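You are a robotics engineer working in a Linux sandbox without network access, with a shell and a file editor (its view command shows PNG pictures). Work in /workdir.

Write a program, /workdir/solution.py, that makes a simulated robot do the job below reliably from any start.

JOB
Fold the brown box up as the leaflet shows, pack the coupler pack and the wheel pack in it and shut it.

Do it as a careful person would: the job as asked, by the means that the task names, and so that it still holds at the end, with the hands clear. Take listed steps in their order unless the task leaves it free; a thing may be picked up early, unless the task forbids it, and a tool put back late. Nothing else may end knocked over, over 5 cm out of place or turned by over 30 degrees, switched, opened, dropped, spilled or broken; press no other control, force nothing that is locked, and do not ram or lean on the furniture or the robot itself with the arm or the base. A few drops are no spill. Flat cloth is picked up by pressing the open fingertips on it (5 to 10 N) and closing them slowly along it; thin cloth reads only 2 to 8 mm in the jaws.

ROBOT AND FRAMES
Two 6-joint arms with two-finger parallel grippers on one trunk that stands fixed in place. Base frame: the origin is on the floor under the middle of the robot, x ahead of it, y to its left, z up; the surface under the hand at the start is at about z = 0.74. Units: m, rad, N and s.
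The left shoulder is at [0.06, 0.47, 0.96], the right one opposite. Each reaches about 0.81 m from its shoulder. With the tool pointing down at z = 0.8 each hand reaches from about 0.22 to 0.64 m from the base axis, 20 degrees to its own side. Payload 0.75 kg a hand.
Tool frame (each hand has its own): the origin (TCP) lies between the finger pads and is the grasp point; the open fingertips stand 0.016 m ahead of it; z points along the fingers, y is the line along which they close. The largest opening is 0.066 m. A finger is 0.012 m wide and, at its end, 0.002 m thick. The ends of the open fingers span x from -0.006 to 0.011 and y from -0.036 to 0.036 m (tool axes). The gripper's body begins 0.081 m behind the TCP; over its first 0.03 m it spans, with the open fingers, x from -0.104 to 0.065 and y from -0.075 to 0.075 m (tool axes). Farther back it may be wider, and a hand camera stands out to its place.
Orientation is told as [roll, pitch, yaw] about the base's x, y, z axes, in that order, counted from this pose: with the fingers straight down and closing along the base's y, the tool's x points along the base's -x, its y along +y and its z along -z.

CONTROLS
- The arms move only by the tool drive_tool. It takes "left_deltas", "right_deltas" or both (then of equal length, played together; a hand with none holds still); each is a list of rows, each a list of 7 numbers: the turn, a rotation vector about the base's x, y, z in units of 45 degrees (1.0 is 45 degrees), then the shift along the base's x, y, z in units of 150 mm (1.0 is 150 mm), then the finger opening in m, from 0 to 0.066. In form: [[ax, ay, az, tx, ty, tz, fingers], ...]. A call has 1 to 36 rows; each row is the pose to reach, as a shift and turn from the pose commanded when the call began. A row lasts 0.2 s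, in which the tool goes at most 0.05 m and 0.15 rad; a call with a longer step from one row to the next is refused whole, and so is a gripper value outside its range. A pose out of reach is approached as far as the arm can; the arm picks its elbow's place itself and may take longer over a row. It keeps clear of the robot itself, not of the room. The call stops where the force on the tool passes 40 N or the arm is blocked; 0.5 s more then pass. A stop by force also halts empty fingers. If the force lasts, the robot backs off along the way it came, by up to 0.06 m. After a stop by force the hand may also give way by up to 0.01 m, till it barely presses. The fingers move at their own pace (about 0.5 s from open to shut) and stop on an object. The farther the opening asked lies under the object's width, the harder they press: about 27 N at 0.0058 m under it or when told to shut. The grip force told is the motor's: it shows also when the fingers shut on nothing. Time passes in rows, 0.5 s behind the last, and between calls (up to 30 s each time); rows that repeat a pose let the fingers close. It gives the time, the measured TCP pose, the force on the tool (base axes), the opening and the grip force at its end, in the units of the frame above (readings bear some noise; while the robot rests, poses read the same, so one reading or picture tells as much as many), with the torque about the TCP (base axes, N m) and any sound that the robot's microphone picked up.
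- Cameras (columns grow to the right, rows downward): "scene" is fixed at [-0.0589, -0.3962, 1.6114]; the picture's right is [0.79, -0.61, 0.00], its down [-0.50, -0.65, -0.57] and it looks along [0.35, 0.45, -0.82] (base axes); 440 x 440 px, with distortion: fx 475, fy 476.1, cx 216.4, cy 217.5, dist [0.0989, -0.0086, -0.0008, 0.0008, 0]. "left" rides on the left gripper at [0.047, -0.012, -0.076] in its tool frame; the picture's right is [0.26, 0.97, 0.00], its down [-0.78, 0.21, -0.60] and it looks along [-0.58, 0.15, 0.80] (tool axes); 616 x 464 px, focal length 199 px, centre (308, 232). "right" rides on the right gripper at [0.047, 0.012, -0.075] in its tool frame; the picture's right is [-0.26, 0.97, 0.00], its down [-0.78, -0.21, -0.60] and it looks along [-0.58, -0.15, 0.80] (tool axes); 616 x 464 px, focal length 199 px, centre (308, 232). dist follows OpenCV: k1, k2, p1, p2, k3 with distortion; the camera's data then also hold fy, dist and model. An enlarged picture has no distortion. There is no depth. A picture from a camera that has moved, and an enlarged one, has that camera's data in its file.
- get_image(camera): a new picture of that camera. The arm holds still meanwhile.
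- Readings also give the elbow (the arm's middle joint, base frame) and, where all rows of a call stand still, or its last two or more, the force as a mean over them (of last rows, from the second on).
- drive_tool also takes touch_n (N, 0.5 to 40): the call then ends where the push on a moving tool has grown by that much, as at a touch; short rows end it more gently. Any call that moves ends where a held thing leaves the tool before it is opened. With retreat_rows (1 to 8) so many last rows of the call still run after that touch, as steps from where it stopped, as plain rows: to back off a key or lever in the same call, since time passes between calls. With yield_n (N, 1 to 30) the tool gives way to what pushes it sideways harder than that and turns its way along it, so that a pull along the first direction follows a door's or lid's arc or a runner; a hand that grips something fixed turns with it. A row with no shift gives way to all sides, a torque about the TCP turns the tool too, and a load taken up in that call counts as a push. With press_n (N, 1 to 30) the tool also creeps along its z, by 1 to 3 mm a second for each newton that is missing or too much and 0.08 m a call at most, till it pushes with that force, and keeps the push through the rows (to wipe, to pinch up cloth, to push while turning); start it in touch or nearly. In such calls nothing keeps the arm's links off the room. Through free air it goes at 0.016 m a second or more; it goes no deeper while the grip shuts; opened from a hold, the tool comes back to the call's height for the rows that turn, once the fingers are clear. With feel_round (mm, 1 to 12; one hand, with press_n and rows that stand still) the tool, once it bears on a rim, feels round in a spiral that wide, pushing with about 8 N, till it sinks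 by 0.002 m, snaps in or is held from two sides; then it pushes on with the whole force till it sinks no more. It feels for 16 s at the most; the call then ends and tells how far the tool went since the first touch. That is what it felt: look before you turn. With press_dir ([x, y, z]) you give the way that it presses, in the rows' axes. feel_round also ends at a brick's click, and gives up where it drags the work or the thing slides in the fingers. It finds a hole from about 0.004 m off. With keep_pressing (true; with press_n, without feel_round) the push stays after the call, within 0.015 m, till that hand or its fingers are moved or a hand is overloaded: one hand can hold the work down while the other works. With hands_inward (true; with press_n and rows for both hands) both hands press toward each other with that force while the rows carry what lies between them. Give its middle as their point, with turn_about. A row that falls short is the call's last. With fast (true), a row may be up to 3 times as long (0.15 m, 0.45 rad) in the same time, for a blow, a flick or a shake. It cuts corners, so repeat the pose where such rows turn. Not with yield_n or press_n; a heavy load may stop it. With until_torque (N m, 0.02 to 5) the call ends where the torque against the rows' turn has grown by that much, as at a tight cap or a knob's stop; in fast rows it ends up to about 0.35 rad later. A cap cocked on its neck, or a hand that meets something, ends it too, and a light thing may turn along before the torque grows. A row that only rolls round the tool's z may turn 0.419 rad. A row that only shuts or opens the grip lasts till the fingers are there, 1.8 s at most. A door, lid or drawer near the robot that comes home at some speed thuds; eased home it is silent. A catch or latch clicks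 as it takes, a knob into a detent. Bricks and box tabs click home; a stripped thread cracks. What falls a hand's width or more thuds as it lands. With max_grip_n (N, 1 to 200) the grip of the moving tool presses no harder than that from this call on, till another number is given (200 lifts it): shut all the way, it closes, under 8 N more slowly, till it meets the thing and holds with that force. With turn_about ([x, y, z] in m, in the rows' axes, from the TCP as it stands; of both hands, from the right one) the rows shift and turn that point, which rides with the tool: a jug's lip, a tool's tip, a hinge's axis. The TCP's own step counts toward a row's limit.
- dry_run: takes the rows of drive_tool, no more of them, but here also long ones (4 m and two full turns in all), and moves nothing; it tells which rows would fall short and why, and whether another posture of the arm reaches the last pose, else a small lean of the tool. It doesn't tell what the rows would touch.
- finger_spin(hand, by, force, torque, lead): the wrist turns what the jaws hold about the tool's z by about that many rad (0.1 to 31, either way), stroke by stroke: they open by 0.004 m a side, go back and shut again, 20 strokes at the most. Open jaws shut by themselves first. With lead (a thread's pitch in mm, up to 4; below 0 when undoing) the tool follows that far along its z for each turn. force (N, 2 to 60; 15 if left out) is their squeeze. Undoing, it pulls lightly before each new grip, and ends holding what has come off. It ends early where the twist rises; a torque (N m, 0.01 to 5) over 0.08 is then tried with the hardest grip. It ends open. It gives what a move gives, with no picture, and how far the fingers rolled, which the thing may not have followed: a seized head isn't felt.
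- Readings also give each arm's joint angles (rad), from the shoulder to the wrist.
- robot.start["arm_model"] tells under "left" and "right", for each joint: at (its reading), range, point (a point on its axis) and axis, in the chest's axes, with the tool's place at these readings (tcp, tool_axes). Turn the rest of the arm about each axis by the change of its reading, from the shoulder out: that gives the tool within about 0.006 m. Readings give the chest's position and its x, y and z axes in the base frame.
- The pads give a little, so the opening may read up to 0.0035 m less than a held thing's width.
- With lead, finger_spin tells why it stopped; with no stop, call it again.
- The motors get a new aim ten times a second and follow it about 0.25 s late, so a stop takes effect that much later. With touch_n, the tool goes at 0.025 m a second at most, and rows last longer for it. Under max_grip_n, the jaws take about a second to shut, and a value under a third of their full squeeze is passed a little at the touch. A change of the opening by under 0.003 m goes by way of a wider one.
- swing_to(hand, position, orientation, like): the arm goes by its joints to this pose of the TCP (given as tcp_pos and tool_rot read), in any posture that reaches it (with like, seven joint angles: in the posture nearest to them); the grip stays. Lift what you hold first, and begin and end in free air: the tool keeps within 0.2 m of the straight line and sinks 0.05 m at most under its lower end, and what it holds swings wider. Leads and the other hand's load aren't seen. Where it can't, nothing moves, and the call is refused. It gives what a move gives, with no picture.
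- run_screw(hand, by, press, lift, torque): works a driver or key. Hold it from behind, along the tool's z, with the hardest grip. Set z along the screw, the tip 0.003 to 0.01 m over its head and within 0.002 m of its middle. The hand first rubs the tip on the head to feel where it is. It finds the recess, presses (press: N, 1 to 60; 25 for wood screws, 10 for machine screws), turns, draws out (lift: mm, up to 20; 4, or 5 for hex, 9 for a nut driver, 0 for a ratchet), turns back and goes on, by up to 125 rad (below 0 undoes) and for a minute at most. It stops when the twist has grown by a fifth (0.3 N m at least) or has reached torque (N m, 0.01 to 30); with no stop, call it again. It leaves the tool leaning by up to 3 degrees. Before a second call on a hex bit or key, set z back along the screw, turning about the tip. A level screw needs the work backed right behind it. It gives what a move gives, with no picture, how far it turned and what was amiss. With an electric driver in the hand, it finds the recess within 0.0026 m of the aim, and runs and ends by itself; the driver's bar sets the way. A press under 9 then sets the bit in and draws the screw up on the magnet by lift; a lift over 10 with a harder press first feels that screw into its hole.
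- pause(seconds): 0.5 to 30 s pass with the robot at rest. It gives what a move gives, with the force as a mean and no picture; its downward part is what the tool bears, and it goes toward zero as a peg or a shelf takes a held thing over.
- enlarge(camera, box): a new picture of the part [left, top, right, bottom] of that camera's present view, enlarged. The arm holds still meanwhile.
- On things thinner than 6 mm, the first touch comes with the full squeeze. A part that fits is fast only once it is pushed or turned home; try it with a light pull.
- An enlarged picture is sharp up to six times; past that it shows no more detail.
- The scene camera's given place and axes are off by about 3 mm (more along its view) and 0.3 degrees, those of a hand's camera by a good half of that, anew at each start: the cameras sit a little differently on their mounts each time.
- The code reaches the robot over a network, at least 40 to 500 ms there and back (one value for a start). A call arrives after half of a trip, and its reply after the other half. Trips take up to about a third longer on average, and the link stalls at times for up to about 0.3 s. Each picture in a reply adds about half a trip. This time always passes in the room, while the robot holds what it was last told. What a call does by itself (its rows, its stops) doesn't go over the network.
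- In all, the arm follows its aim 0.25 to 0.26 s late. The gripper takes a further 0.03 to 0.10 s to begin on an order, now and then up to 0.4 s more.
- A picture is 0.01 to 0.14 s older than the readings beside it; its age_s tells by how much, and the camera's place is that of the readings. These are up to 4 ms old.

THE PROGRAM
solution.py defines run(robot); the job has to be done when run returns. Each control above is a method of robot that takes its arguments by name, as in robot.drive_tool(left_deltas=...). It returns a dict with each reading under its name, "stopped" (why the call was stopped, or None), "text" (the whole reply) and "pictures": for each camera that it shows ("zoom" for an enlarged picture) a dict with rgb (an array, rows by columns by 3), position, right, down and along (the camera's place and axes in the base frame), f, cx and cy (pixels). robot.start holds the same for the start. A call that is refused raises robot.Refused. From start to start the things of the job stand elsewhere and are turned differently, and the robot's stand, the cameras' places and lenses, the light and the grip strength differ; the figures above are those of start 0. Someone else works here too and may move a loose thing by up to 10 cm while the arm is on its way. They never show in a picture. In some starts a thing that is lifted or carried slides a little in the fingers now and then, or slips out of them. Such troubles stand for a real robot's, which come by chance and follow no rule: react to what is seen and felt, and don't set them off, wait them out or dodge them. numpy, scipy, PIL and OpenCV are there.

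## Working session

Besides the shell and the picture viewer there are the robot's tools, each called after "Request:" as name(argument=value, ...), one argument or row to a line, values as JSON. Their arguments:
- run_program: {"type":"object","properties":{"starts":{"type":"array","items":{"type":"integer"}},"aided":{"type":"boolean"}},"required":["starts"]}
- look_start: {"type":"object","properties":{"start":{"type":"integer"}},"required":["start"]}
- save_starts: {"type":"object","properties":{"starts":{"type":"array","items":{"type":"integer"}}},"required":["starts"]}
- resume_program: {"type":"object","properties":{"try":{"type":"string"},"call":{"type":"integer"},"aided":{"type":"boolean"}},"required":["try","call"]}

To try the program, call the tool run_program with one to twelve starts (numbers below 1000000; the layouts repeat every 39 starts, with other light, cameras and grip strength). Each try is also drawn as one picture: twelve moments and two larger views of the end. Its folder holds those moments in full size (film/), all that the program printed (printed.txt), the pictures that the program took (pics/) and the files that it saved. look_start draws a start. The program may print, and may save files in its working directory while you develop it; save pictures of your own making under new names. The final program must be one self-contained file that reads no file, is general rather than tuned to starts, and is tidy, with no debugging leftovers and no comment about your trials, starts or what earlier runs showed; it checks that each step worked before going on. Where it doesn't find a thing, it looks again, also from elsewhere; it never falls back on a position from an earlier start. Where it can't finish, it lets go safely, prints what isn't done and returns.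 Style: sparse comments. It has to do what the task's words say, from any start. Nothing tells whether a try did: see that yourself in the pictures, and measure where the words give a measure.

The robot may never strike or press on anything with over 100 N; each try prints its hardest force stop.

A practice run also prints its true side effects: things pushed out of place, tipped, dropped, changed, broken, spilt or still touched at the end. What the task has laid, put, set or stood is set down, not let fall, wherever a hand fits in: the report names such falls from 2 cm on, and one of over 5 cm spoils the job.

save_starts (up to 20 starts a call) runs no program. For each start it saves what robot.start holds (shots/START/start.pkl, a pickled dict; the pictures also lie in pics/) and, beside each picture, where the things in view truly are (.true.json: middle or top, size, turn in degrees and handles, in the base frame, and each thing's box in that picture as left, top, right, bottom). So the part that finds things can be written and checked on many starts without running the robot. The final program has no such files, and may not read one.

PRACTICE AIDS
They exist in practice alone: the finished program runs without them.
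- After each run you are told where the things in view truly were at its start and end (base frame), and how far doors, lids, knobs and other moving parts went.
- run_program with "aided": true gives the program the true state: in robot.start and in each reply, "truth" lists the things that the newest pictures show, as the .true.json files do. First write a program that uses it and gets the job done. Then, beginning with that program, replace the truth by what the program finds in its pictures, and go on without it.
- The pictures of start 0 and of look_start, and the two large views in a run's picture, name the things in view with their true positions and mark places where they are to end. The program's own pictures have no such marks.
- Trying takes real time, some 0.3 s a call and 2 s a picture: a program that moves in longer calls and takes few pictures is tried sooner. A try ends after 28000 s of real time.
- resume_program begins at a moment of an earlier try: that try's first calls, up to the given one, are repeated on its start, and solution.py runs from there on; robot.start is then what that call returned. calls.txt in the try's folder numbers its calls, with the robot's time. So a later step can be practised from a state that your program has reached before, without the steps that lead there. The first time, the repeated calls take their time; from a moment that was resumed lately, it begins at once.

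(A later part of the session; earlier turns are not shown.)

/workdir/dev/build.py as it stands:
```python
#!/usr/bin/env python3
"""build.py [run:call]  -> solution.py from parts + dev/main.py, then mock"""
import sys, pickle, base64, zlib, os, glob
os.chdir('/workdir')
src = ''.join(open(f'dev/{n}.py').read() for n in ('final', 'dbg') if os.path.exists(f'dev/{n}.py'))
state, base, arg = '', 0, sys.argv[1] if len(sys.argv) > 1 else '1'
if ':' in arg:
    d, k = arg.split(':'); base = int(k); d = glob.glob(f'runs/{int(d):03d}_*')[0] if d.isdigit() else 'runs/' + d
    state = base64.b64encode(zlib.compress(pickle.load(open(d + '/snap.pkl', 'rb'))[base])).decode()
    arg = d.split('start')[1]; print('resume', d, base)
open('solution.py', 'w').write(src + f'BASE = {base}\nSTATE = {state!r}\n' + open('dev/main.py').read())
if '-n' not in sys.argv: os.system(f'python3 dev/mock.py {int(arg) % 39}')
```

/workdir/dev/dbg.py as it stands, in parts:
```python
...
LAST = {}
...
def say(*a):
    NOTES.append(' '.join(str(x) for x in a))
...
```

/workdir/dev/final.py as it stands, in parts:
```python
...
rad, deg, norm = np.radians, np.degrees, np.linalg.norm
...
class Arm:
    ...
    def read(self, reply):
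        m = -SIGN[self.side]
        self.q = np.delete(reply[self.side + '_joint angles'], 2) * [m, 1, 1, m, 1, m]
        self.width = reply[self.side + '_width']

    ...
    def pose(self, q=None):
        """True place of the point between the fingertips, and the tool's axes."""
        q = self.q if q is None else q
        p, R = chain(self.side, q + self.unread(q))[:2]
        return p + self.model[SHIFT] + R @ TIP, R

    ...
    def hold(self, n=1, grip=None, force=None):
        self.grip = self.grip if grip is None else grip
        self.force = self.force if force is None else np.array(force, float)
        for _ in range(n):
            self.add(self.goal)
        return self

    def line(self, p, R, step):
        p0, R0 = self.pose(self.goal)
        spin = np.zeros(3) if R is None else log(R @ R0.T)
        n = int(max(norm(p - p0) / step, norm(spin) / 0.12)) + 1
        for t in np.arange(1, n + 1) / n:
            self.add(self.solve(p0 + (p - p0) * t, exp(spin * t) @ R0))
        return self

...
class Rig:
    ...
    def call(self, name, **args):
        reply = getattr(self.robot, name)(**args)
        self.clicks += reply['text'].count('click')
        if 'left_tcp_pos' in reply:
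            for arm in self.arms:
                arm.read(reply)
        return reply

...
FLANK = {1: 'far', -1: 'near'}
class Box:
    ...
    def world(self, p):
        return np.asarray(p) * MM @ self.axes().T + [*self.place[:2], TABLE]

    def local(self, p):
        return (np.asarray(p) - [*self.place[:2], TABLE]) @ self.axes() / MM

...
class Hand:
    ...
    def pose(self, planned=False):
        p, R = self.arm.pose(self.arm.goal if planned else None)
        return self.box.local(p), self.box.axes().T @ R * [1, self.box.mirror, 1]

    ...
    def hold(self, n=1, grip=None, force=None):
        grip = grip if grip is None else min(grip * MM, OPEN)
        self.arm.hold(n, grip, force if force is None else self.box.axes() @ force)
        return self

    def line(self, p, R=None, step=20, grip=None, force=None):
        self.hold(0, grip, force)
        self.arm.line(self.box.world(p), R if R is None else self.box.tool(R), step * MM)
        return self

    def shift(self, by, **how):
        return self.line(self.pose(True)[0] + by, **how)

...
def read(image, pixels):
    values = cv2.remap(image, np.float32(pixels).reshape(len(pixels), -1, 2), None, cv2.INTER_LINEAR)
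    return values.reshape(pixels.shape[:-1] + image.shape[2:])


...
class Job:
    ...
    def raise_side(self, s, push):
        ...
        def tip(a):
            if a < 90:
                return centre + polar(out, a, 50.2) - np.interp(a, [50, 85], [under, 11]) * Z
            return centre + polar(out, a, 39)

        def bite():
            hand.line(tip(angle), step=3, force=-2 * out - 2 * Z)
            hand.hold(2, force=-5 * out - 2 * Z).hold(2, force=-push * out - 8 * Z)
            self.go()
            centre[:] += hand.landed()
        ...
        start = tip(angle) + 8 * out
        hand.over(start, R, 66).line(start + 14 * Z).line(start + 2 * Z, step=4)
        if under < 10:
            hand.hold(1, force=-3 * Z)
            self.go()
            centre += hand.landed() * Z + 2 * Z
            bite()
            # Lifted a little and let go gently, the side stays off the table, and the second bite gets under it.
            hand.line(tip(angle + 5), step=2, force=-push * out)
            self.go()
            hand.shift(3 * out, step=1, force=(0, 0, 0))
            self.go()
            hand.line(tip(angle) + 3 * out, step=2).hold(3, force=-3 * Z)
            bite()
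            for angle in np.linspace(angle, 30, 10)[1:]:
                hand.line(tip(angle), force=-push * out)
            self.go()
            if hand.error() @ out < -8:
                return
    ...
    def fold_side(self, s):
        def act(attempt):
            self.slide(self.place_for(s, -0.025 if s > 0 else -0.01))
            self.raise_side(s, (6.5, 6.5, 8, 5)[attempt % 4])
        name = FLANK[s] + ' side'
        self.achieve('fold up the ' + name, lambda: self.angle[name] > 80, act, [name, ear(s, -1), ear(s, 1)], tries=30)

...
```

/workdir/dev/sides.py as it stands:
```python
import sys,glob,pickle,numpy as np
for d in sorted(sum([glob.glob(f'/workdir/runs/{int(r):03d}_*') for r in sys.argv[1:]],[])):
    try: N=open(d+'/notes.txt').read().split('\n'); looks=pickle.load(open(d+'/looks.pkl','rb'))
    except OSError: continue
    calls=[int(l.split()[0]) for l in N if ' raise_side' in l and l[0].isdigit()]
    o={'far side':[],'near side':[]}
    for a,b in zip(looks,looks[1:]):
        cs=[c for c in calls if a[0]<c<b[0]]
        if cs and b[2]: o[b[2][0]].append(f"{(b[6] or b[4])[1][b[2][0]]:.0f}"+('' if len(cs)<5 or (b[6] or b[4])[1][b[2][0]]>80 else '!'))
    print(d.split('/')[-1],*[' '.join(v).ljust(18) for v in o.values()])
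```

Request:
run_program(
  starts=[1057,416,1025,418,411,2028],
  aided=true,
)

```text
start 1057: the program ran to its end; ended at 216 s after 91 calls; force stops 0; side effects: none; picture: runs/088_start1057/film.png
truly, at the start (base frame, m): brown box middle [0.399, 0.007, 0.741], turned -23.0 degrees; coupler pack middle [0.347, 0.333, 0.748], turned 90.0 degrees; brown box inside top [0.399, 0.009, 0.743], turned -23.0 degrees; wheel pack middle [0.423, -0.285, 0.748], turned -15.0 degrees; brown box inner wall middle [0.34, -0.133, 0.741], turned to -0.0 degrees (shut 90.0, open 0.0); brown box wall top middle [0.351, -0.107, 0.741], turned to -0.0 degrees (shut 90.0, open 0.0); brown box front wall middle [0.362, -0.08, 0.741], turned to -0.0 degrees (shut 90.0, open 0.0); brown box right front ear middle [0.474, -0.128, 0.741], turned to -0.0 degrees (shut 90.0, open 0.0); brown box right side middle [0.511, -0.04, 0.741], turned to 0.0 degrees (shut 90.0, open 0.0); brown box left back ear middle [0.323, 0.141, 0.741], turned to 0.0 degrees (shut 90.0, open 0.0); brown box left front ear middle [0.249, -0.033, 0.741], turned to -0.0 degrees (shut 90.0, open 0.0); brown box left side middle [0.286, 0.055, 0.741], turned to 0.0 degrees (shut 90.0, open 0.0); brown box left lid wing middle [0.369, 0.223, 0.741], turned to 0.0 degrees (shut 90.0, open 0.0); brown box back wall middle [0.435, 0.094, 0.741], turned to -0.0 degrees (shut 90.0, open 0.0); brown box lid middle [0.47, 0.177, 0.741], turned to -0.0 degrees (shut 90.0, open 0.0); brown box right back ear middle [0.548, 0.047, 0.741], turned to 0.0 degrees (shut 90.0, open 0.0)
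truly, at the end (base frame, m): brown box middle [0.407, -0.002, 0.742], turned 1.0 degrees; coupler pack middle [0.346, 0.351, 0.748], turned 67.0 degrees; brown box inside top [0.407, 0.0, 0.743], turned 1.0 degrees; wheel pack middle [0.423, -0.285, 0.748], turned -15.0 degrees; brown box left front ear middle [0.297, -0.094, 0.768], turned to -33.3 degrees (shut 90.0, open 0.0); brown box lid flap middle [0.404, 0.267, 0.742], turned to 0.2 degrees (shut 90.0, open 0.0); brown box wall top middle [0.409, -0.126, 0.742], turned to 0.4 degrees (shut 90.0, open 0.0); brown box inner wall middle [0.409, -0.154, 0.742], turned to -0.0 degrees (shut 90.0, open 0.0); brown box lid middle [0.405, 0.182, 0.742], turned to -0.0 degrees (shut 90.0, open 0.0); brown box front wall middle [0.408, -0.097, 0.742], turned to 0.0 degrees (shut 90.0, open 0.0); brown box left side middle [0.312, -0.003, 0.767], turned to 92.3 degrees (shut 90.0, open 0.0); brown box left lid wing middle [0.294, 0.184, 0.742], turned to 0.2 degrees (shut 90.0, open 0.0); brown box left back ear middle [0.295, 0.086, 0.768], turned to -33.3 degrees (shut 90.0, open 0.0); brown box right front ear middle [0.52, -0.09, 0.768], turned to -34.9 degrees (shut 90.0, open 0.0); brown box back wall middle [0.406, 0.093, 0.742], turned to 0.0 degrees (shut 90.0, open 0.0); brown box right lid wing middle [0.516, 0.187, 0.742], turned to 0.2 degrees (shut 90.0, open 0.0)
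truly, parts that move: brown box inner wall turns from 90 (shut) to 0 (open) degrees: -0 at the start, -0 to -0 on the way, -0 at the end; brown box wall top turns from 90 (shut) to 0 (open) degrees: -0 at the start, -0 to 0.4 on the way, 0.4 at the end; brown box front wall turns from 90 (shut) to 0 (open) degrees: -0 at the start, -0 to 0.1 on the way, 0 at the end; brown box right front ear turns from 90 (shut) to 0 (open) degrees: -0 at the start, -69.4 to -0 on the way, -34.9 at the end; brown box right side turns from 90 (shut) to 0 (open) degrees: 0 at the start, 0 to 158.2 on the way, 92.4 at the end; brown box left back ear turns from 90 (shut) to 0 (open) degrees: 0 at the start, -62.7 to 0.1 on the way, -33.3 at the end; brown box left front ear turns from 90 (shut) to 0 (open) degrees: -0 at the start, -62.7 to 0.1 on the way, -33.3 at the end; brown box left side turns from 90 (shut) to 0 (open) degrees: 0 at the start, 0 to 156 on the way, 92.3 at the end

start 416: the program ran to its end; ended at 572 s after 201 calls; force stops 0; side effects: none; picture: runs/088_start416/film.png
truly, at the start (base frame, m): brown box middle [0.319, -0.12, 0.741], turned -24.0 degrees; coupler pack middle [0.394, 0.269, 0.748], turned 142.0 degrees; brown box inside top [0.32, -0.118, 0.743], turned -24.0 degrees; wheel pack middle [0.344, -0.409, 0.748], turned -171.0 degrees; brown box right front ear middle [0.391, -0.257, 0.741], turned to -0.0 degrees (shut 90.0, open 0.0); brown box left back ear middle [0.247, 0.016, 0.741], turned to 0.0 degrees (shut 90.0, open 0.0); brown box left lid wing middle [0.295, 0.097, 0.741], turned to 0.0 degrees (shut 90.0, open 0.0); brown box back wall middle [0.358, -0.034, 0.741], turned to -0.0 degrees (shut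 90.0, open 0.0); brown box lid middle [0.395, 0.048, 0.741], turned to -0.0 degrees (shut 90.0, open 0.0); brown box left side middle [0.208, -0.07, 0.741], turned to 0.0 degrees (shut 90.0, open 0.0); brown box right side middle [0.431, -0.17, 0.741], turned to 0.0 degrees (shut 90.0, open 0.0); brown box inner wall middle [0.257, -0.258, 0.741], turned to -0.0 degrees (shut 90.0, open 0.0); brown box wall top middle [0.268, -0.233, 0.741], turned to -0.0 degrees (shut 90.0, open 0.0); brown box lid flap middle [0.43, 0.125, 0.741], turned to 0.0 degrees (shut 90.0, open 0.0); brown box front wall middle [0.28, -0.206, 0.741], turned to -0.0 degrees (shut 90.0, open 0.0); blue lead middle [0.501, -0.582, 0.743]
truly, at the end (base frame, m): brown box middle [0.398, -0.005, 0.742], turned 1.0 degrees; coupler pack middle [0.394, 0.347, 0.748], turned 66.0 degrees; brown box inside top [0.398, -0.003, 0.743], turned 1.0 degrees; wheel pack middle [0.344, -0.409, 0.748], turned -171.0 degrees; brown box left front ear middle [0.29, -0.098, 0.767], turned to -27.1 degrees (shut 90.0, open 0.0); brown box lid flap middle [0.395, 0.264, 0.742], turned to 0.2 degrees (shut 90.0, open 0.0); brown box wall top middle [0.4, -0.129, 0.742], turned to 0.4 degrees (shut 90.0, open 0.0); brown box lid middle [0.396, 0.179, 0.742], turned to -0.0 degrees (shut 90.0, open 0.0); brown box inner wall middle [0.4, -0.157, 0.742], turned to -0.0 degrees (shut 90.0, open 0.0); brown box front wall middle [0.399, -0.1, 0.742], turned to 0.0 degrees (shut 90.0, open 0.0); brown box left lid wing middle [0.285, 0.181, 0.742], turned to 0.2 degrees (shut 90.0, open 0.0); brown box left side middle [0.302, -0.006, 0.767], turned to 90.7 degrees (shut 90.0, open 0.0); brown box left back ear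 middle [0.288, 0.085, 0.767], turned to -27.1 degrees (shut 90.0, open 0.0); brown box right front ear middle [0.512, -0.092, 0.768], turned to -38.0 degrees (shut 90.0, open 0.0); brown box back wall middle [0.397, 0.09, 0.742], turned to -0.0 degrees (shut 90.0, open 0.0); brown box right lid wing middle [0.507, 0.184, 0.742], turned to 0.3 degrees (shut 90.0, open 0.0)
truly, parts that move: brown box right front ear turns from 90 (shut) to 0 (open) degrees: -0 at the start, -71.4 to 0.2 on the way, -38 at the end; brown box left back ear turns from 90 (shut) to 0 (open) degrees: 0 at the start, -53.8 to 0.3 on the way, -27.1 at the end; brown box left lid wing turns from 90 (shut) to 0 (open) degrees: 0 at the start, 0 to 0.2 on the way, 0.2 at the end; brown box back wall turns from 90 (shut) to 0 (open) degrees: -0 at the start, -0.1 to 0.3 on the way, -0 at the end; brown box lid turns from 90 (shut) to 0 (open) degrees: -0 at the start, -0.4 to 0.1 on the way, -0 at the end; brown box left side turns from 90 (shut) to 0 (open) degrees: 0 at the start, 0 to 153.4 on the way, 90.7 at the end; brown box right side turns from 90 (shut) to 0 (open) degrees: 0 at the start, 0 to 158.8 on the way, 93.3 at the end; brown box inner wall turns from 90 (shut) to 0 (open) degrees: -0 at the start, -0 to -0 on the way, -0 at the end

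start 1025: the program ran to its end; ended at 184 s after 69 calls; force stops 0; side effects: none; picture: runs/088_start1025/film.png
truly, at the start (base frame, m): brown box middle [0.39, -0.009, 0.741], turned 13.0 degrees; coupler pack middle [0.348, 0.402, 0.748], turned -135.0 degrees; brown box inside top [0.389, -0.007, 0.743], turned 13.0 degrees; wheel pack middle [0.402, -0.428, 0.748], turned -147.0 degrees; brown box inner wall middle [0.425, -0.157, 0.741], turned to -0.0 degrees (shut 90.0, open 0.0); brown box wall top middle [0.418, -0.129, 0.741], turned to -0.0 degrees (shut 90.0, open 0.0); brown box left front ear middle [0.293, -0.129, 0.741], turned to -0.0 degrees (shut 90.0, open 0.0); brown box front wall middle [0.411, -0.101, 0.741], turned to -0.0 degrees (shut 90.0, open 0.0); brown box back wall middle [0.368, 0.084, 0.741], turned to -0.0 degrees (shut 90.0, open 0.0); brown box lid middle [0.347, 0.171, 0.741], turned to -0.0 degrees (shut 90.0, open 0.0); brown box left side middle [0.271, -0.037, 0.741], turned to 0.0 degrees (shut 90.0, open 0.0); brown box left back ear middle [0.249, 0.055, 0.741], turned to 0.0 degrees (shut 90.0, open 0.0); brown box left lid wing middle [0.238, 0.148, 0.741], turned to 0.0 degrees (shut 90.0, open 0.0); brown box right front ear middle [0.53, -0.073, 0.741], turned to -0.0 degrees (shut 90.0, open 0.0); brown box right back ear middle [0.487, 0.111, 0.741], turned to 0.0 degrees (shut 90.0, open 0.0); brown box right lid wing middle [0.454, 0.199, 0.741], turned to 0.0 degrees (shut 90.0, open 0.0)
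truly, at the end (base frame, m): brown box middle [0.398, 0.0, 0.741], turned 0.0 degrees; coupler pack middle [0.348, 0.402, 0.748], turned -135.0 degrees; brown box inside top [0.398, 0.001, 0.743], turned 0.0 degrees; wheel pack middle [0.402, -0.428, 0.748], turned -147.0 degrees; brown box left front ear middle [0.285, -0.09, 0.768], turned to -36.2 degrees (shut 90.0, open 0.0); brown box lid flap middle [0.397, 0.269, 0.742], turned to 0.2 degrees (shut 90.0, open 0.0); brown box wall top middle [0.398, -0.124, 0.742], turned to 0.5 degrees (shut 90.0, open 0.0); brown box inner wall middle [0.398, -0.152, 0.742], turned to -0.0 degrees (shut 90.0, open 0.0); brown box lid middle [0.397, 0.184, 0.741], turned to -0.0 degrees (shut 90.0, open 0.0); brown box front wall middle [0.398, -0.095, 0.742], turned to 0.0 degrees (shut 90.0, open 0.0); brown box left lid wing middle [0.286, 0.187, 0.742], turned to 0.2 degrees (shut 90.0, open 0.0); brown box left side middle [0.302, 0.0, 0.767], turned to 93.1 degrees (shut 90.0, open 0.0); brown box left back ear middle [0.285, 0.088, 0.768], turned to -36.2 degrees (shut 90.0, open 0.0); brown box right front ear middle [0.511, -0.088, 0.768], turned to -39.8 degrees (shut 90.0, open 0.0); brown box back wall middle [0.397, 0.094, 0.741], turned to 0.0 degrees (shut 90.0, open 0.0); brown box right side middle [0.492, 0.0, 0.767], turned to 93.8 degrees (shut 90.0, open 0.0)
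truly, parts that move: brown box inner wall turns from 90 (shut) to 0 (open) degrees: -0 at the start, -0 to -0 on the way, -0 at the end; brown box wall top turns from 90 (shut) to 0 (open) degrees: -0 at the start, -0 to 0.5 on the way, 0.5 at the end; brown box left front ear turns from 90 (shut) to 0 (open) degrees: -0 at the start, -67.4 to 0.2 on the way, -36.2 at the end; brown box front wall turns from 90 (shut) to 0 (open) degrees: -0 at the start, -0.1 to 0.2 on the way, 0 at the end; brown box back wall turns from 90 (shut) to 0 (open) degrees: -0 at the start, -0.1 to 0.2 on the way, 0 at the end; brown box lid turns from 90 (shut) to 0 (open) degrees: -0 at the start, -0.2 to 0.1 on the way, -0 at the end; brown box left side turns from 90 (shut) to 0 (open) degrees: 0 at the start, 0 to 157.5 on the way, 93.1 at the end; brown box left back ear turns from 90 (shut) to 0 (open) degrees: 0 at the start, -67.3 to 0.2 on the way, -36.2 at the end

start 418: the program ran to its end; ended at 367 s after 141 calls; force stops 0; side effects: none; picture: runs/088_start418/film.png
truly, at the start (base frame, m): brown box middle [0.363, -0.066, 0.741], turned -36.0 degrees; coupler pack middle [0.566, 0.314, 0.748], turned -140.0 degrees; brown box inside top [0.364, -0.065, 0.743], turned -36.0 degrees; wheel pack middle [0.304, -0.354, 0.748], turned 49.0 degrees; brown box wall top middle [0.291, -0.166, 0.741], turned to -0.0 degrees (shut 90.0, open 0.0); brown box front wall middle [0.308, -0.143, 0.741], turned to -0.0 degrees (shut 90.0, open 0.0); brown box inner wall middle [0.274, -0.189, 0.741], turned to -0.0 degrees (shut 90.0, open 0.0); brown box left back ear middle [0.32, 0.082, 0.741], turned to 0.0 degrees (shut 90.0, open 0.0);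 brown box left side middle [0.264, 0.006, 0.741], turned to 0.0 degrees (shut 90.0, open 0.0); brown box right front ear middle [0.407, -0.215, 0.741], turned to -0.0 degrees (shut 90.0, open 0.0); brown box left front ear middle [0.209, -0.071, 0.741], turned to -0.0 degrees (shut 90.0, open 0.0); brown box left lid wing middle [0.383, 0.151, 0.741], turned to 0.0 degrees (shut 90.0, open 0.0); brown box right side middle [0.462, -0.138, 0.741], turned to 0.0 degrees (shut 90.0, open 0.0); brown box back wall middle [0.419, 0.011, 0.741], turned to -0.0 degrees (shut 90.0, open 0.0); brown box lid middle [0.471, 0.083, 0.741], turned to -0.0 degrees (shut 90.0, open 0.0); brown box right back ear middle [0.518, -0.061, 0.741], turned to 0.0 degrees (shut 90.0, open 0.0)
truly, at the end (base frame, m): brown box middle [0.401, -0.006, 0.742], turned 0.0 degrees; coupler pack middle [0.565, 0.347, 0.748], turned -126.0 degrees; brown box inside top [0.401, -0.004, 0.743], turned 0.0 degrees; wheel pack middle [0.304, -0.354, 0.748], turned 49.0 degrees; brown box left front ear middle [0.291, -0.098, 0.767], turned to -30.2 degrees (shut 90.0, open 0.0); brown box wall top middle [0.402, -0.129, 0.742], turned to 0.5 degrees (shut 90.0, open 0.0); brown box inner wall middle [0.403, -0.158, 0.742], turned to -0.0 degrees (shut 90.0, open 0.0); brown box lid flap middle [0.399, 0.264, 0.742], turned to 0.2 degrees (shut 90.0, open 0.0); brown box front wall middle [0.402, -0.1, 0.742], turned to 0.1 degrees (shut 90.0, open 0.0); brown box lid middle [0.4, 0.179, 0.742], turned to -0.0 degrees (shut 90.0, open 0.0); brown box left lid wing middle [0.289, 0.181, 0.742], turned to 0.2 degrees (shut 90.0, open 0.0); brown box left side middle [0.305, -0.006, 0.767], turned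 to 91.4 degrees (shut 90.0, open 0.0); brown box left back ear middle [0.29, 0.084, 0.767], turned to -30.2 degrees (shut 90.0, open 0.0); brown box right front ear middle [0.515, -0.093, 0.768], turned to -39.3 degrees (shut 90.0, open 0.0); brown box back wall middle [0.401, 0.089, 0.742], turned to 0.0 degrees (shut 90.0, open 0.0); brown box right side middle [0.496, -0.005, 0.767], turned to 93.6 degrees (shut 90.0, open 0.0)
truly, parts that move: brown box wall top turns from 90 (shut) to 0 (open) degrees: -0 at the start, -0 to 0.5 on the way, 0.5 at the end; brown box front wall turns from 90 (shut) to 0 (open) degrees: -0 at the start, -0.1 to 0.3 on the way, 0.1 at the end; brown box inner wall turns from 90 (shut) to 0 (open) degrees: -0 at the start, -0 to -0 on the way, -0 at the end; brown box left back ear turns from 90 (shut) to 0 (open) degrees: 0 at the start, -57.8 to 0.4 on the way, -30.2 at the end; brown box left side turns from 90 (shut) to 0 (open) degrees: 0 at the start, 0 to 154.5 on the way, 91.4 at the end; brown box right front ear turns from 90 (shut) to 0 (open) degrees: -0 at the start, -73.4 to 0.1 on the way, -39.3 at the end; brown box left front ear turns from 90 (shut) to 0 (open) degrees: -0 at the start, -57.8 to 0.1 on the way, -30.2 at the end; brown box left lid wing turns from 90 (shut) to 0 (open) degrees: 0 at the start, 0 to 0.2 on the way, 0.2 at the end

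start 411: the program ran to its end; ended at 263 s after 101 calls; force stops 0; side effects: none; picture: runs/088_start411/film.png
truly, at the start (base frame, m): brown box middle [0.356, -0.074, 0.741], turned 5.0 degrees; coupler pack middle [0.309, 0.29, 0.748], turned 97.0 degrees; brown box inside top [0.356, -0.072, 0.743], turned 5.0 degrees; wheel pack middle [0.331, -0.323, 0.748], turned -45.0 degrees; brown box lid middle [0.34, 0.11, 0.741], turned to -0.0 degrees (shut 90.0, open 0.0); brown box wall top middle [0.366, -0.197, 0.741], turned to -0.0 degrees (shut 90.0, open 0.0); brown box inner wall middle [0.368, -0.226, 0.741], turned to -0.0 degrees (shut 90.0, open 0.0); brown box back wall middle [0.348, 0.02, 0.741], turned to -0.0 degrees (shut 90.0, open 0.0); brown box front wall middle [0.364, -0.168, 0.741], turned to -0.0 degrees (shut 90.0, open 0.0); brown box lid flap middle [0.333, 0.194, 0.741], turned to 0.0 degrees (shut 90.0, open 0.0); brown box left lid wing middle [0.229, 0.103, 0.741], turned to 0.0 degrees (shut 90.0, open 0.0); brown box right lid wing middle [0.451, 0.122, 0.741], turned to 0.0 degrees (shut 90.0, open 0.0); brown box left back ear middle [0.226, 0.01, 0.741], turned to 0.0 degrees (shut 90.0, open 0.0); brown box right front ear middle [0.485, -0.158, 0.741], turned to -0.0 degrees (shut 90.0, open 0.0); brown box left front ear middle [0.242, -0.179, 0.741], turned to -0.0 degrees (shut 90.0, open 0.0); brown box right back ear middle [0.469, 0.03, 0.741], turned to 0.0 degrees (shut 90.0, open 0.0)
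truly, at the end (base frame, m): brown box middle [0.397, -0.002, 0.741], turned -1.0 degrees; coupler pack middle [0.307, 0.349, 0.748], turned 94.0 degrees; brown box inside top [0.397, 0.0, 0.743], turned -1.0 degrees; wheel pack middle [0.331, -0.323, 0.748], turned -45.0 degrees; brown box left front ear middle [0.282, -0.088, 0.768], turned to -40.1 degrees (shut 90.0, open 0.0); brown box wall top middle [0.395, -0.126, 0.742], turned to 0.4 degrees (shut 90.0, open 0.0); brown box inner wall middle [0.395, -0.154, 0.742], turned to -0.0 degrees (shut 90.0, open 0.0); brown box front wall middle [0.395, -0.097, 0.742], turned to 0.2 degrees (shut 90.0, open 0.0); brown box lid flap middle [0.401, 0.267, 0.742], turned to 0.1 degrees (shut 90.0, open 0.0); brown box lid middle [0.4, 0.182, 0.742], turned to -0.0 degrees (shut 90.0, open 0.0); brown box left lid wing middle [0.289, 0.187, 0.742], turned to 0.2 degrees (shut 90.0, open 0.0); brown box left side middle [0.302, -0.001, 0.767], turned to 94.2 degrees (shut 90.0, open 0.0); brown box left back ear middle [0.285, 0.087, 0.768], turned to -40.1 degrees (shut 90.0, open 0.0); brown box right front ear middle [0.509, -0.092, 0.768], turned to -40.7 degrees (shut 90.0, open 0.0); brown box back wall middle [0.398, 0.093, 0.742], turned to 0.0 degrees (shut 90.0, open 0.0); brown box right side middle [0.492, -0.003, 0.767], turned to 94.0 degrees (shut 90.0, open 0.0)
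truly, parts that move: brown box lid turns from 90 (shut) to 0 (open) degrees: -0 at the start, -0.2 to 0.1 on the way, -0 at the end; brown box wall top turns from 90 (shut) to 0 (open) degrees: -0 at the start, -0 to 0.5 on the way, 0.4 at the end; brown box inner wall turns from 90 (shut) to 0 (open) degrees: -0 at the start, -0 to -0 on the way, -0 at the end; brown box back wall turns from 90 (shut) to 0 (open) degrees: -0 at the start, -0.2 to 0.2 on the way, 0 at the end; brown box front wall turns from 90 (shut) to 0 (open) degrees: -0 at the start, -0 to 0.2 on the way, 0.2 at the end; brown box lid flap turns from 90 (shut) to 0 (open) degrees: 0 at the start, 0 to 0.1 on the way, 0.1 at the end; brown box left lid wing turns from 90 (shut) to 0 (open) degrees: 0 at the start, 0 to 0.2 on the way, 0.2 at the end; brown box right lid wing turns from 90 (shut) to 0 (open) degrees: 0 at the start, 0 to 0.2 on the way, 0.1 at the end

start 2028: the program ran to its end; ended at 430 s after 160 calls; force stops 0; side effects: none; picture: runs/088_start2028/film.png
truly, at the start (base frame, m): brown box middle [0.331, -0.067, 0.741], turned 9.0 degrees; coupler pack middle [0.415, 0.407, 0.748], turned 114.0 degrees; brown box inside top [0.331, -0.065, 0.743], turned 9.0 degrees; wheel pack middle [0.339, -0.337, 0.748], turned 120.0 degrees; brown box front wall middle [0.346, -0.161, 0.741], turned to -0.0 degrees (shut 90.0, open 0.0); brown box wall top middle [0.35, -0.189, 0.741], turned to -0.0 degrees (shut 90.0, open 0.0); brown box inner wall middle [0.354, -0.217, 0.741], turned to -0.0 degrees (shut 90.0, open 0.0); brown box left front ear middle [0.225, -0.18, 0.741], turned to -0.0 degrees (shut 90.0, open 0.0); brown box left side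 middle [0.21, -0.086, 0.741], turned to 0.0 degrees (shut 90.0, open 0.0); brown box right front ear middle [0.466, -0.142, 0.741], turned to -0.0 degrees (shut 90.0, open 0.0); brown box right side middle [0.452, -0.048, 0.741], turned to 0.0 degrees (shut 90.0, open 0.0); brown box lid middle [0.303, 0.115, 0.741], turned to -0.0 degrees (shut 90.0, open 0.0); brown box back wall middle [0.316, 0.027, 0.741], turned to -0.0 degrees (shut 90.0, open 0.0); brown box right lid wing middle [0.412, 0.135, 0.741], turned to 0.0 degrees (shut 90.0, open 0.0); brown box lid flap middle [0.29, 0.199, 0.741], turned to 0.0 degrees (shut 90.0, open 0.0); brown box right back ear middle [0.437, 0.045, 0.741], turned to 0.0 degrees (shut 90.0, open 0.0)
truly, at the end (base frame, m): brown box middle [0.399, -0.003, 0.741], turned 1.0 degrees; coupler pack middle [0.415, 0.407, 0.748], turned 114.0 degrees; brown box inside top [0.399, -0.001, 0.743], turned 1.0 degrees; wheel pack middle [0.339, -0.337, 0.748], turned 120.0 degrees; brown box left front ear middle [0.288, -0.094, 0.768], turned to -37.1 degrees (shut 90.0, open 0.0); brown box wall top middle [0.401, -0.127, 0.742], turned to 0.5 degrees (shut 90.0, open 0.0); brown box inner wall middle [0.401, -0.155, 0.742], turned to -0.0 degrees (shut 90.0, open 0.0); brown box lid flap middle [0.395, 0.266, 0.742], turned to 0.2 degrees (shut 90.0, open 0.0); brown box front wall middle [0.4, -0.098, 0.742], turned to 0.0 degrees (shut 90.0, open 0.0); brown box lid middle [0.397, 0.181, 0.742], turned to -0.0 degrees (shut 90.0, open 0.0); brown box left side middle [0.304, -0.004, 0.767], turned to 93.4 degrees (shut 90.0, open 0.0); brown box left lid wing middle [0.285, 0.183, 0.742], turned to 0.3 degrees (shut 90.0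, open 0.0); brown box right front ear middle [0.51, -0.093, 0.768], turned to -29.9 degrees (shut 90.0, open 0.0); brown box left back ear middle [0.286, 0.084, 0.768], turned to -37.1 degrees (shut 90.0, open 0.0); brown box back wall middle [0.398, 0.092, 0.742], turned to 0.0 degrees (shut 90.0, open 0.0); brown box right side middle [0.494, -0.002, 0.767], turned to 93.7 degrees (shut 90.0, open 0.0)
truly, parts that move: brown box front wall turns from 90 (shut) to 0 (open) degrees: -0 at the start, -0.1 to 0.4 on the way, 0 at the end; brown box wall top turns from 90 (shut) to 0 (open) degrees: -0 at the start, -0 to 0.6 on the way, 0.5 at the end; brown box inner wall turns from 90 (shut) to 0 (open) degrees: -0 at the start, -0 to -0 on the way, -0 at the end; brown box left front ear turns from 90 (shut) to 0 (open) degrees: -0 at the start, -68.4 to 0.1 on the way, -37.1 at the end; brown box left side turns from 90 (shut) to 0 (open) degrees: 0 at the start, 0 to 157.8 on the way, 93.4 at the end; brown box right front ear turns from 90 (shut) to 0 (open) degrees: -0 at the start, -72.9 to 0.1 on the way, -29.9 at the end; brown box right side turns from 90 (shut) to 0 (open) degrees: 0 at the start, 0 to 159.3 on the way, 93.7 at the end; brown box lid turns from 90 (shut) to 0 (open) degrees: -0 at the start, -0.4 to 0.1 on the way, -0 at the end
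```

```bash
cd /workdir; python3 dev/sides.py 88; grep -h '!!' runs/088_*/notes.txt | cut -c1-200
```

```text
088_start1025 7! 94              93                
088_start1057 13! 93             92                
088_start2028 0! 0! 0! 0! 0! 0! 0! 10! 94 93                
088_start411 0! 2! 18! 94       94                
088_start416 0! 0! 0! 0! 1! 0! 0! 0! 0! 15! 94 91                
088_start418 0! 0! 0! 0! 13! 94 91                
```

```bash
cd /workdir; grep -v pic runs/088_start416/notes.txt | sed -n '/raise_side/,$p' | head -24 | sed 's/l: .* r:/r:/' | cut -c1-150; echo; grep -v pic runs/088_start416/notes.txt | tail -10 | sed 's/l: .* r:/r:/' | cut -c1-150; echo; grep -v pic runs/088_start2028/notes.txt | sed -n '/raise_side/,$p' | head -16 | sed 's/l: .* r:/r:/' | cut -c1-150; grep -B1 -m1 raise_side runs/088_start416/notes.txt runs/088_start2028/notes.txt | cut -c1-100
```

```text
41 t86 raise_side r: e 1,-1,4 F 6,5,2 w66.0/0
42 t91 raise_side r: e -1,-2,-2 F -6,-5,8 w65.5/0
43 t94 bite r: e -1,-5,1 F 15,4,-0 w66.0/0
44 t95 raise_side r: e -3,-5,-1 F 20,8,-6 w66.0/0
45 t97 raise_side r: e 1,-0,-2 F -9,-6,3 w66.0/0
46 t100 bite r: e -4,-3,-0 F 18,8,-1 w66.0/0
47 t103 raise_side r: e -18,3,-5 F 11,9,-5 w66.0/0
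## look 50 t109 at 362 -31 -5.1 err 0.5 0.7 0.3 q0.99/2
51 t115 act r: e -3,1,-1 F -0,-1,11 w0.0/25
52 t117 achieve r: e -2,-0,-1 F -10,-8,14 w0.0/25
## look 55 t120 at 366 -24 -0.9 err 0.4 0.2 0.3 q0.98/2
56 t129 raise_side r: e -0,2,4 F 4,3,-0 w66.0/0
57 t134 raise_side r: e 1,-1,-2 F -11,-8,7 w65.8/0
58 t136 bite r: e -2,-4,0 F 21,10,0 w66.0/0
59 t138 raise_side r: e -3,-3,0 F 19,7,-6 w66.0/0
60 t139 raise_side r: e 1,-0,1 F -9,-6,2 w66.0/0
61 t143 bite r: e -4,-4,-0 F 20,10,-0 w66.0/0
62 t145 raise_side r: e -17,1,-4 F 12,9,-4 w66.0/0
## look 65 t152 at 360 -25 -4.1 err 0.2 0.4 0.2 q0.98/2
66 t161 raise_side r: e -2,-3,-1 F 6,6,1 w66.0/0
67 t166 raise_side r: e -0,-2,-2 F -13,-10,7 w65.5/0
68 t168 bite r: e -3,-7,1 F 23,7,-0 w66.0/1
69 t169 raise_side r: e -4,-6,0 F 19,6,-6 w66.0/1
70 t171 raise_side r: e 2,0,3 F -10,-7,2 w66.0/0

190 t535 raise_side r: e -4,0,-2 F -0,2,7 w66.0/0
191 t538 bite r: e -0,0,-1 F -10,-6,11 w66.0/1
192 t539 raise_side r: e 0,0,-3 F -6,2,-6 w66.0/0
193 t541 raise_side r: e -3,-2,-1 F 5,11,-5 w66.0/0
194 t544 bite r: e -0,1,1 F -8,-3,12 w66.0/0
195 t547 raise_side r: e -0,0,-2 F -9,-3,-6 w66.0/0
196 t551 raise_side r: e -2,3,6 F -13,-11,17 w66.0/1
198 t564 achieve r: e -1,2,2 F 1,0,-6 w66.0/0
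## look 201 t570 at 398 -4 1.0 err -0.2 0.7 0.2 q0.93/2 ns=92 nfe=-27 nbe=-26
## DONE

24 t48 raise_side r: e 2,-1,4 F 4,4,-0 w65.8/0
25 t53 raise_side r: e 0,-3,-2 F 2,0,11 w64.6/0
26 t55 bite r: e -2,-7,1 F 14,3,0 w66.0/0
27 t56 raise_side r: e -4,-7,1 F 19,6,-4 w66.0/1
28 t58 raise_side r: e -0,0,-1 F -10,-7,2 w65.8/0
29 t60 bite r: e -4,-5,-0 F 14,3,-0 w66.0/1
30 t63 raise_side r: e -18,2,-4 F 10,7,-6 w65.8/0
## look 33 t70 at 334 -30 -3.2 err -2.5 -2.1 -0.3 q0.96/2
34 t78 raise_side r: e -3,-2,-1 F 3,4,-1 w65.8/0
35 t82 raise_side r: e 1,-3,-2 F 3,0,10 w64.9/0
36 t84 bite r: e -2,-6,1 F 18,7,-1 w66.0/0
37 t86 raise_side r: e -3,-5,-0 F 15,4,-6 w66.0/0
38 t87 raise_side r: e 1,1,1 F -9,-7,2 w65.8/0
39 t90 bite r: e -5,-3,-1 F 16,6,-0 w66.0/1
40 t93 raise_side r: e -16,3,-4 F 9,6,-6 w65.8/0
## look 43 t99 at 328 -32 -6.6 err -2.6 -1.2 -0.5 q0.96/2
runs/088_start416/notes.txt-## look 40 t78 at 368 -30 -2.3 err 0.3 0.4 0.2 q0.98/2
runs/088_start416/notes.txt:41 t86 raise_side l: e -1,-1,0 F 1,-1,19 w65.8/0 r: e 1,-1,4 F 6,5,2 w66
--
runs/088_start2028/notes.txt-## look 23 t40 at 341 -26 0.2 err -2.2 -1.2 -0.4 q0.95/2
runs/088_start2028/notes.txt:24 t48 raise_side l: e -1,-1,-1 F -1,2,20 w65.6/0 r: e 2,-1,4 F 4,4,-0 
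```

```bash
cd /workdir; cat > dev/main.py <<'E'
PEEK = False
_go = Job.go
SEEN = []
def go(self):
    _go(self)
    st = [x.name for x in traceback.extract_stack()]
    if st[-2] in ('raise_side', 'bite') and self.fore.pose()[0][2] < 40 and PROBE:
        self.rig.call('get_image', camera=self.fore.arm.side)
        b = LAST['box']; p, R = self.fore.pose(); s = np.sign(p[0])
        t = p + 33 * R[:, 1] * np.sign(R[0, 1]) * s
        t = b.local(self.box.world(t))
        SEEN.append(f"[{t[0]:.1f},{t[1]:.0f},{t[2]:.1f} T{deg(np.arcsin(R[0, 2] * s)):.1f} c{50 * np.sin(rad(b.angle[FLANK[s] + ' side'])):.1f}]")
Job.go = go
_raise = Job.raise_side
def raise_side(self, s, push):
    _raise(self, s, push); say('@@', s, push, *SEEN); SEEN.clear()
    COUNT.append(s)
    if len(COUNT) >= MOST: raise KeyError('enough')
Job.raise_side = raise_side
PROBE, COUNT, MOST = True, [], 3
def main(job):
    job.fold_side(1)
E
python3 dev/build.py 088_start416:40 -n
```

```text
resume runs/088_start416 40
```

Request:
resume_program(
  try="088_start416",
  call=40,
  aided=true,
)

```text
start 416: the program ran to its end; ended at 187 s after 50 calls; force stops 0; side effects: spares box is still touched; picture: runs/089_start416/film.png
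truly, at the start (base frame, m): brown box middle [0.319, -0.12, 0.741], turned -24.0 degrees; coupler pack middle [0.394, 0.269, 0.748], turned 142.0 degrees; brown box inside top [0.32, -0.118, 0.743], turned -24.0 degrees; wheel pack middle [0.344, -0.409, 0.748], turned -171.0 degrees; brown box right front ear middle [0.391, -0.257, 0.741], turned to -0.0 degrees (shut 90.0, open 0.0); brown box left back ear middle [0.247, 0.016, 0.741], turned to 0.0 degrees (shut 90.0, open 0.0); brown box left lid wing middle [0.295, 0.097, 0.741], turned to 0.0 degrees (shut 90.0, open 0.0); brown box back wall middle [0.358, -0.034, 0.741], turned to -0.0 degrees (shut 90.0, open 0.0); brown box lid middle [0.395, 0.048, 0.741], turned to -0.0 degrees (shut 90.0, open 0.0); brown box left side middle [0.208, -0.07, 0.741], turned to 0.0 degrees (shut 90.0, open 0.0); brown box right side middle [0.431, -0.17, 0.741], turned to 0.0 degrees (shut 90.0, open 0.0); brown box inner wall middle [0.257, -0.258, 0.741], turned to -0.0 degrees (shut 90.0, open 0.0); brown box wall top middle [0.268, -0.233, 0.741], turned to -0.0 degrees (shut 90.0, open 0.0); brown box lid flap middle [0.43, 0.125, 0.741], turned to 0.0 degrees (shut 90.0, open 0.0); brown box front wall middle [0.28, -0.206, 0.741], turned to -0.0 degrees (shut 90.0, open 0.0); blue lead middle [0.501, -0.582, 0.743]
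truly, at the end (base frame, m): brown box middle [0.352, -0.03, 0.741], turned -8.0 degrees; coupler pack middle [0.394, 0.347, 0.748], turned 66.0 degrees; brown box inside top [0.353, -0.029, 0.743], turned -8.0 degrees; wheel pack middle [0.344, -0.409, 0.748], turned -171.0 degrees; brown box right side middle [0.473, -0.048, 0.742], turned to -0.0 degrees (shut 90.0, open 0.0); brown box back wall middle [0.366, 0.063, 0.742], turned to 0.2 degrees (shut 90.0, open 0.0); brown box left back ear middle [0.245, 0.08, 0.742], turned to 0.2 degrees (shut 90.0, open 0.0); brown box left side middle [0.232, -0.013, 0.742], turned to 0.2 degrees (shut 90.0, open 0.0); brown box right front ear middle [0.46, -0.142, 0.742], turned to 0.1 degrees (shut 90.0, open 0.0); brown box front wall middle [0.339, -0.124, 0.742], turned to 0.2 degrees (shut 90.0, open 0.0); brown box right back ear middle [0.487, 0.046, 0.742], turned to 0.1 degrees (shut 90.0, open 0.0); brown box lid middle [0.378, 0.152, 0.742], turned to -0.2 degrees (shut 90.0, open 0.0); brown box wall top middle [0.335, -0.153, 0.742], turned to 0.6 degrees (shut 90.0, open 0.0); brown box left lid wing middle [0.269, 0.171, 0.742], turned to 0.2 degrees (shut 90.0, open 0.0); brown box left front ear middle [0.218, -0.107, 0.742], turned to 0.2 degrees (shut 90.0, open 0.0); brown box inner wall middle [0.331, -0.181, 0.742], turned to -0.0 degrees (shut 90.0, open 0.0)
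truly, parts that move: brown box right front ear turns from 90 (shut) to 0 (open) degrees: -0 at the start, -0 to 0.1 on the way, 0.1 at the end; brown box left back ear turns from 90 (shut) to 0 (open) degrees: 0 at the start, 0 to 0.2 on the way, 0.2 at the end; brown box left lid wing turns from 90 (shut) to 0 (open) degrees: 0 at the start, 0 to 0.2 on the way, 0.2 at the end; brown box back wall turns from 90 (shut) to 0 (open) degrees: -0 at the start, -0.1 to 0.2 on the way, 0.2 at the end; brown box lid turns from 90 (shut) to 0 (open) degrees: -0 at the start, -0.2 to 0.1 on the way, -0.2 at the end; brown box left side turns from 90 (shut) to 0 (open) degrees: 0 at the start, 0 to 0.2 on the way, 0.2 at the end; brown box right side turns from 90 (shut) to 0 (open) degrees: 0 at the start, 0 to 6.2 on the way, -0 at the end; brown box inner wall turns from 90 (shut) to 0 (open) degrees: -0 at the start, -0 to -0 on the way, -0 at the end
```

```bash
cd /workdir; grep -h -e @@ -e '!!' runs/089_*/notes.txt | cut -c1-260
```

```text
@@ 1 6.5 [156.1,-20,0.5 T-6.3 c0.1] [147.3,-20,-0.3 T-6.9 c0.0] [147.5,-21,2.8 T-7.4 c2.2] [153.7,-14,3.4 T-6.4 c0.9] [147.3,-16,1.5 T-7.1 c0.9] [124.4,-12,20.3 T-9.2 c-0.0]
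@@ 1 6.5 [157.6,-20,0.8 T-6.3 c0.0] [146.7,-20,-0.1 T-7.0 c0.0] [147.3,-20,3.8 T-7.4 c3.7] [154.2,-15,3.8 T-6.4 c0.6] [147.4,-18,0.5 T-7.1 c0.5] [125.1,-16,20.6 T-9.1 c-0.0]
@@ 1 8 [154.9,-20,0.4 T-6.4 c0.0] [146.5,-20,-0.1 T-7.3 c-0.0] [146.6,-20,6.1 T-7.5 c5.4] [154.2,-12,7.9 T-6.1 c0.3] [147.0,-16,0.7 T-7.3 c0.3] [122.0,-13,22.0 T-9.7 c-0.0]
!! Traceback run:1554 main:1583 fold_side:976 achieve:877 act:974 raise_side:1579 | KeyError('enough')
```

```bash
cd /workdir; python3 - <<'E'
s=open('dev/final.py').read()
s=s.replace('''            hand.line(tip(angle), step=3, force=-2 * out - 2 * Z)
            hand.hold(2, force=-5 * out - 2 * Z).hold(2, force=-push * out - 8 * Z)
''','''            down = (4 + 2 * s) * Z
            hand.line(tip(angle), step=3, force=-2 * out - down)
            hand.hold(2, force=-5 * out - down).hold(2, force=-push * out - down - 6 * Z)
''')
s=s.replace('''            hand.line(tip(angle + 5), step=2, force=-push * out)
            self.go()
''','''            for _ in range(8):
                hand.shift(Z, force=-push * out)
                self.go()
                if hand.pose()[0][2] > tip(angle)[2] + 1.5:
                    break
''')
open('dev/final.py','w').write(s)
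E
python3 dev/build.py 088_start416:40 -n
```

```text
resume runs/088_start416 40
```

Request:
resume_program(
  try="088_start416",
  call=40,
  aided=true,
)

```text
start 416: the program ran to its end; ended at 205 s after 57 calls; force stops 0; side effects: spares box is still touched; spares box right side is still touched; picture: runs/090_start416/film.png
truly, at the start (base frame, m): brown box middle [0.319, -0.12, 0.741], turned -24.0 degrees; coupler pack middle [0.394, 0.269, 0.748], turned 142.0 degrees; brown box inside top [0.32, -0.118, 0.743], turned -24.0 degrees; wheel pack middle [0.344, -0.409, 0.748], turned -171.0 degrees; brown box right front ear middle [0.391, -0.257, 0.741], turned to -0.0 degrees (shut 90.0, open 0.0); brown box left back ear middle [0.247, 0.016, 0.741], turned to 0.0 degrees (shut 90.0, open 0.0); brown box left lid wing middle [0.295, 0.097, 0.741], turned to 0.0 degrees (shut 90.0, open 0.0); brown box back wall middle [0.358, -0.034, 0.741], turned to -0.0 degrees (shut 90.0, open 0.0); brown box lid middle [0.395, 0.048, 0.741], turned to -0.0 degrees (shut 90.0, open 0.0); brown box left side middle [0.208, -0.07, 0.741], turned to 0.0 degrees (shut 90.0, open 0.0); brown box right side middle [0.431, -0.17, 0.741], turned to 0.0 degrees (shut 90.0, open 0.0); brown box inner wall middle [0.257, -0.258, 0.741], turned to -0.0 degrees (shut 90.0, open 0.0); brown box wall top middle [0.268, -0.233, 0.741], turned to -0.0 degrees (shut 90.0, open 0.0); brown box lid flap middle [0.43, 0.125, 0.741], turned to 0.0 degrees (shut 90.0, open 0.0); brown box front wall middle [0.28, -0.206, 0.741], turned to -0.0 degrees (shut 90.0, open 0.0); blue lead middle [0.501, -0.582, 0.743]
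truly, at the end (base frame, m): brown box middle [0.351, -0.032, 0.741], turned -8.0 degrees; coupler pack middle [0.394, 0.347, 0.748], turned 66.0 degrees; brown box inside top [0.351, -0.03, 0.743], turned -8.0 degrees; wheel pack middle [0.344, -0.409, 0.748], turned -171.0 degrees; brown box right side middle [0.423, -0.042, 0.751], turned to 157.9 degrees (shut 90.0, open 0.0); brown box back wall middle [0.364, 0.062, 0.742], turned to 0.2 degrees (shut 90.0, open 0.0); brown box right front ear middle [0.422, -0.119, 0.776], turned to -68.0 degrees (shut 90.0, open 0.0); brown box front wall middle [0.337, -0.125, 0.742], turned to 0.1 degrees (shut 90.0, open 0.0); brown box left back ear middle [0.244, 0.079, 0.742], turned to 0.2 degrees (shut 90.0, open 0.0); brown box left side middle [0.23, -0.014, 0.742], turned to 0.2 degrees (shut 90.0, open 0.0); brown box wall top middle [0.333, -0.154, 0.742], turned to 0.5 degrees (shut 90.0, open 0.0); brown box right back ear middle [0.444, 0.032, 0.776], turned to -68.0 degrees (shut 90.0, open 0.0); brown box inner wall middle [0.329, -0.182, 0.742], turned to -0.0 degrees (shut 90.0, open 0.0); brown box lid middle [0.377, 0.151, 0.742], turned to -0.2 degrees (shut 90.0, open 0.0); brown box left lid wing middle [0.268, 0.17, 0.742], turned to 0.2 degrees (shut 90.0, open 0.0); brown box left front ear middle [0.216, -0.108, 0.742], turned to 0.2 degrees (shut 90.0, open 0.0)
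truly, parts that move: brown box right front ear turns from 90 (shut) to 0 (open) degrees: -0 at the start, -68 to 0.1 on the way, -68 at the end; brown box left back ear turns from 90 (shut) to 0 (open) degrees: 0 at the start, 0 to 0.2 on the way, 0.2 at the end; brown box left lid wing turns from 90 (shut) to 0 (open) degrees: 0 at the start, 0 to 0.2 on the way, 0.2 at the end; brown box back wall turns from 90 (shut) to 0 (open) degrees: -0 at the start, -0 to 0.2 on the way, 0.2 at the end; brown box lid turns from 90 (shut) to 0 (open) degrees: -0 at the start, -0.2 to -0 on the way, -0.2 at the end; brown box left side turns from 90 (shut) to 0 (open) degrees: 0 at the start, 0 to 0.2 on the way, 0.2 at the end; brown box right side turns from 90 (shut) to 0 (open) degrees: 0 at the start, 0 to 157.9 on the way, 157.9 at the end; brown box inner wall turns from 90 (shut) to 0 (open) degrees: -0 at the start, -0 to -0 on the way, -0 at the end
```

```bash
cd /workdir; grep -h -e @@ -e '!!' -e '## look' runs/090_*/notes.txt | cut -c1-330
```

```text
@@ 1 6.5 [156.1,-20,0.5 T-6.3 c0.1] [147.4,-22,0.2 T-6.6 c0.0] [147.1,-23,0.8 T-7.1 c0.2] [147.0,-22,1.4 T-7.1 c0.5] [153.3,-18,1.7 T-6.5 c1.0] [147.1,-19,0.8 T-7.1 c1.0] [125.3,-15,20.4 T-9.2 c-0.0]
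## look 58 t114 at 362 -33 -5.4 err 0.1 0.5 0.3 q0.98/2
## look 63 t124 at 365 -24 -0.9 err 0.2 0.3 0.3 q0.98/2
@@ 1 6.5 [153.7,-18,0.3 T-6.9 c0.0] [147.1,-19,0.3 T-7.3 c0.0] [146.6,-19,1.2 T-7.4 c1.1] [147.4,-20,3.2 T-7.3 c2.4] [152.7,-13,4.8 T-6.5 c0.8] [147.1,-17,1.1 T-7.4 c0.8] [124.7,-12,21.2 T-9.3 c3.5]
## look 81 t161 at 360 -26 -4.1 err 0.3 0.5 0.2 q0.98/2
@@ 1 8 [156.9,-20,0.5 T-6.5 c3.5] [146.3,-21,0.2 T-7.3 c3.5] [146.4,-21,3.9 T-7.7 c6.8] [153.9,-15,2.3 T-6.5 c5.7] [147.1,-18,1.2 T-7.4 c5.7] [138.0,-18,24.3 T-8.1 c29.1] [67.1,-17,26.4 T-6.4 c29.5]
!! Traceback run:1558 main:1587 fold_side:980 achieve:877 act:978 raise_side:1583 | KeyError('enough')
```

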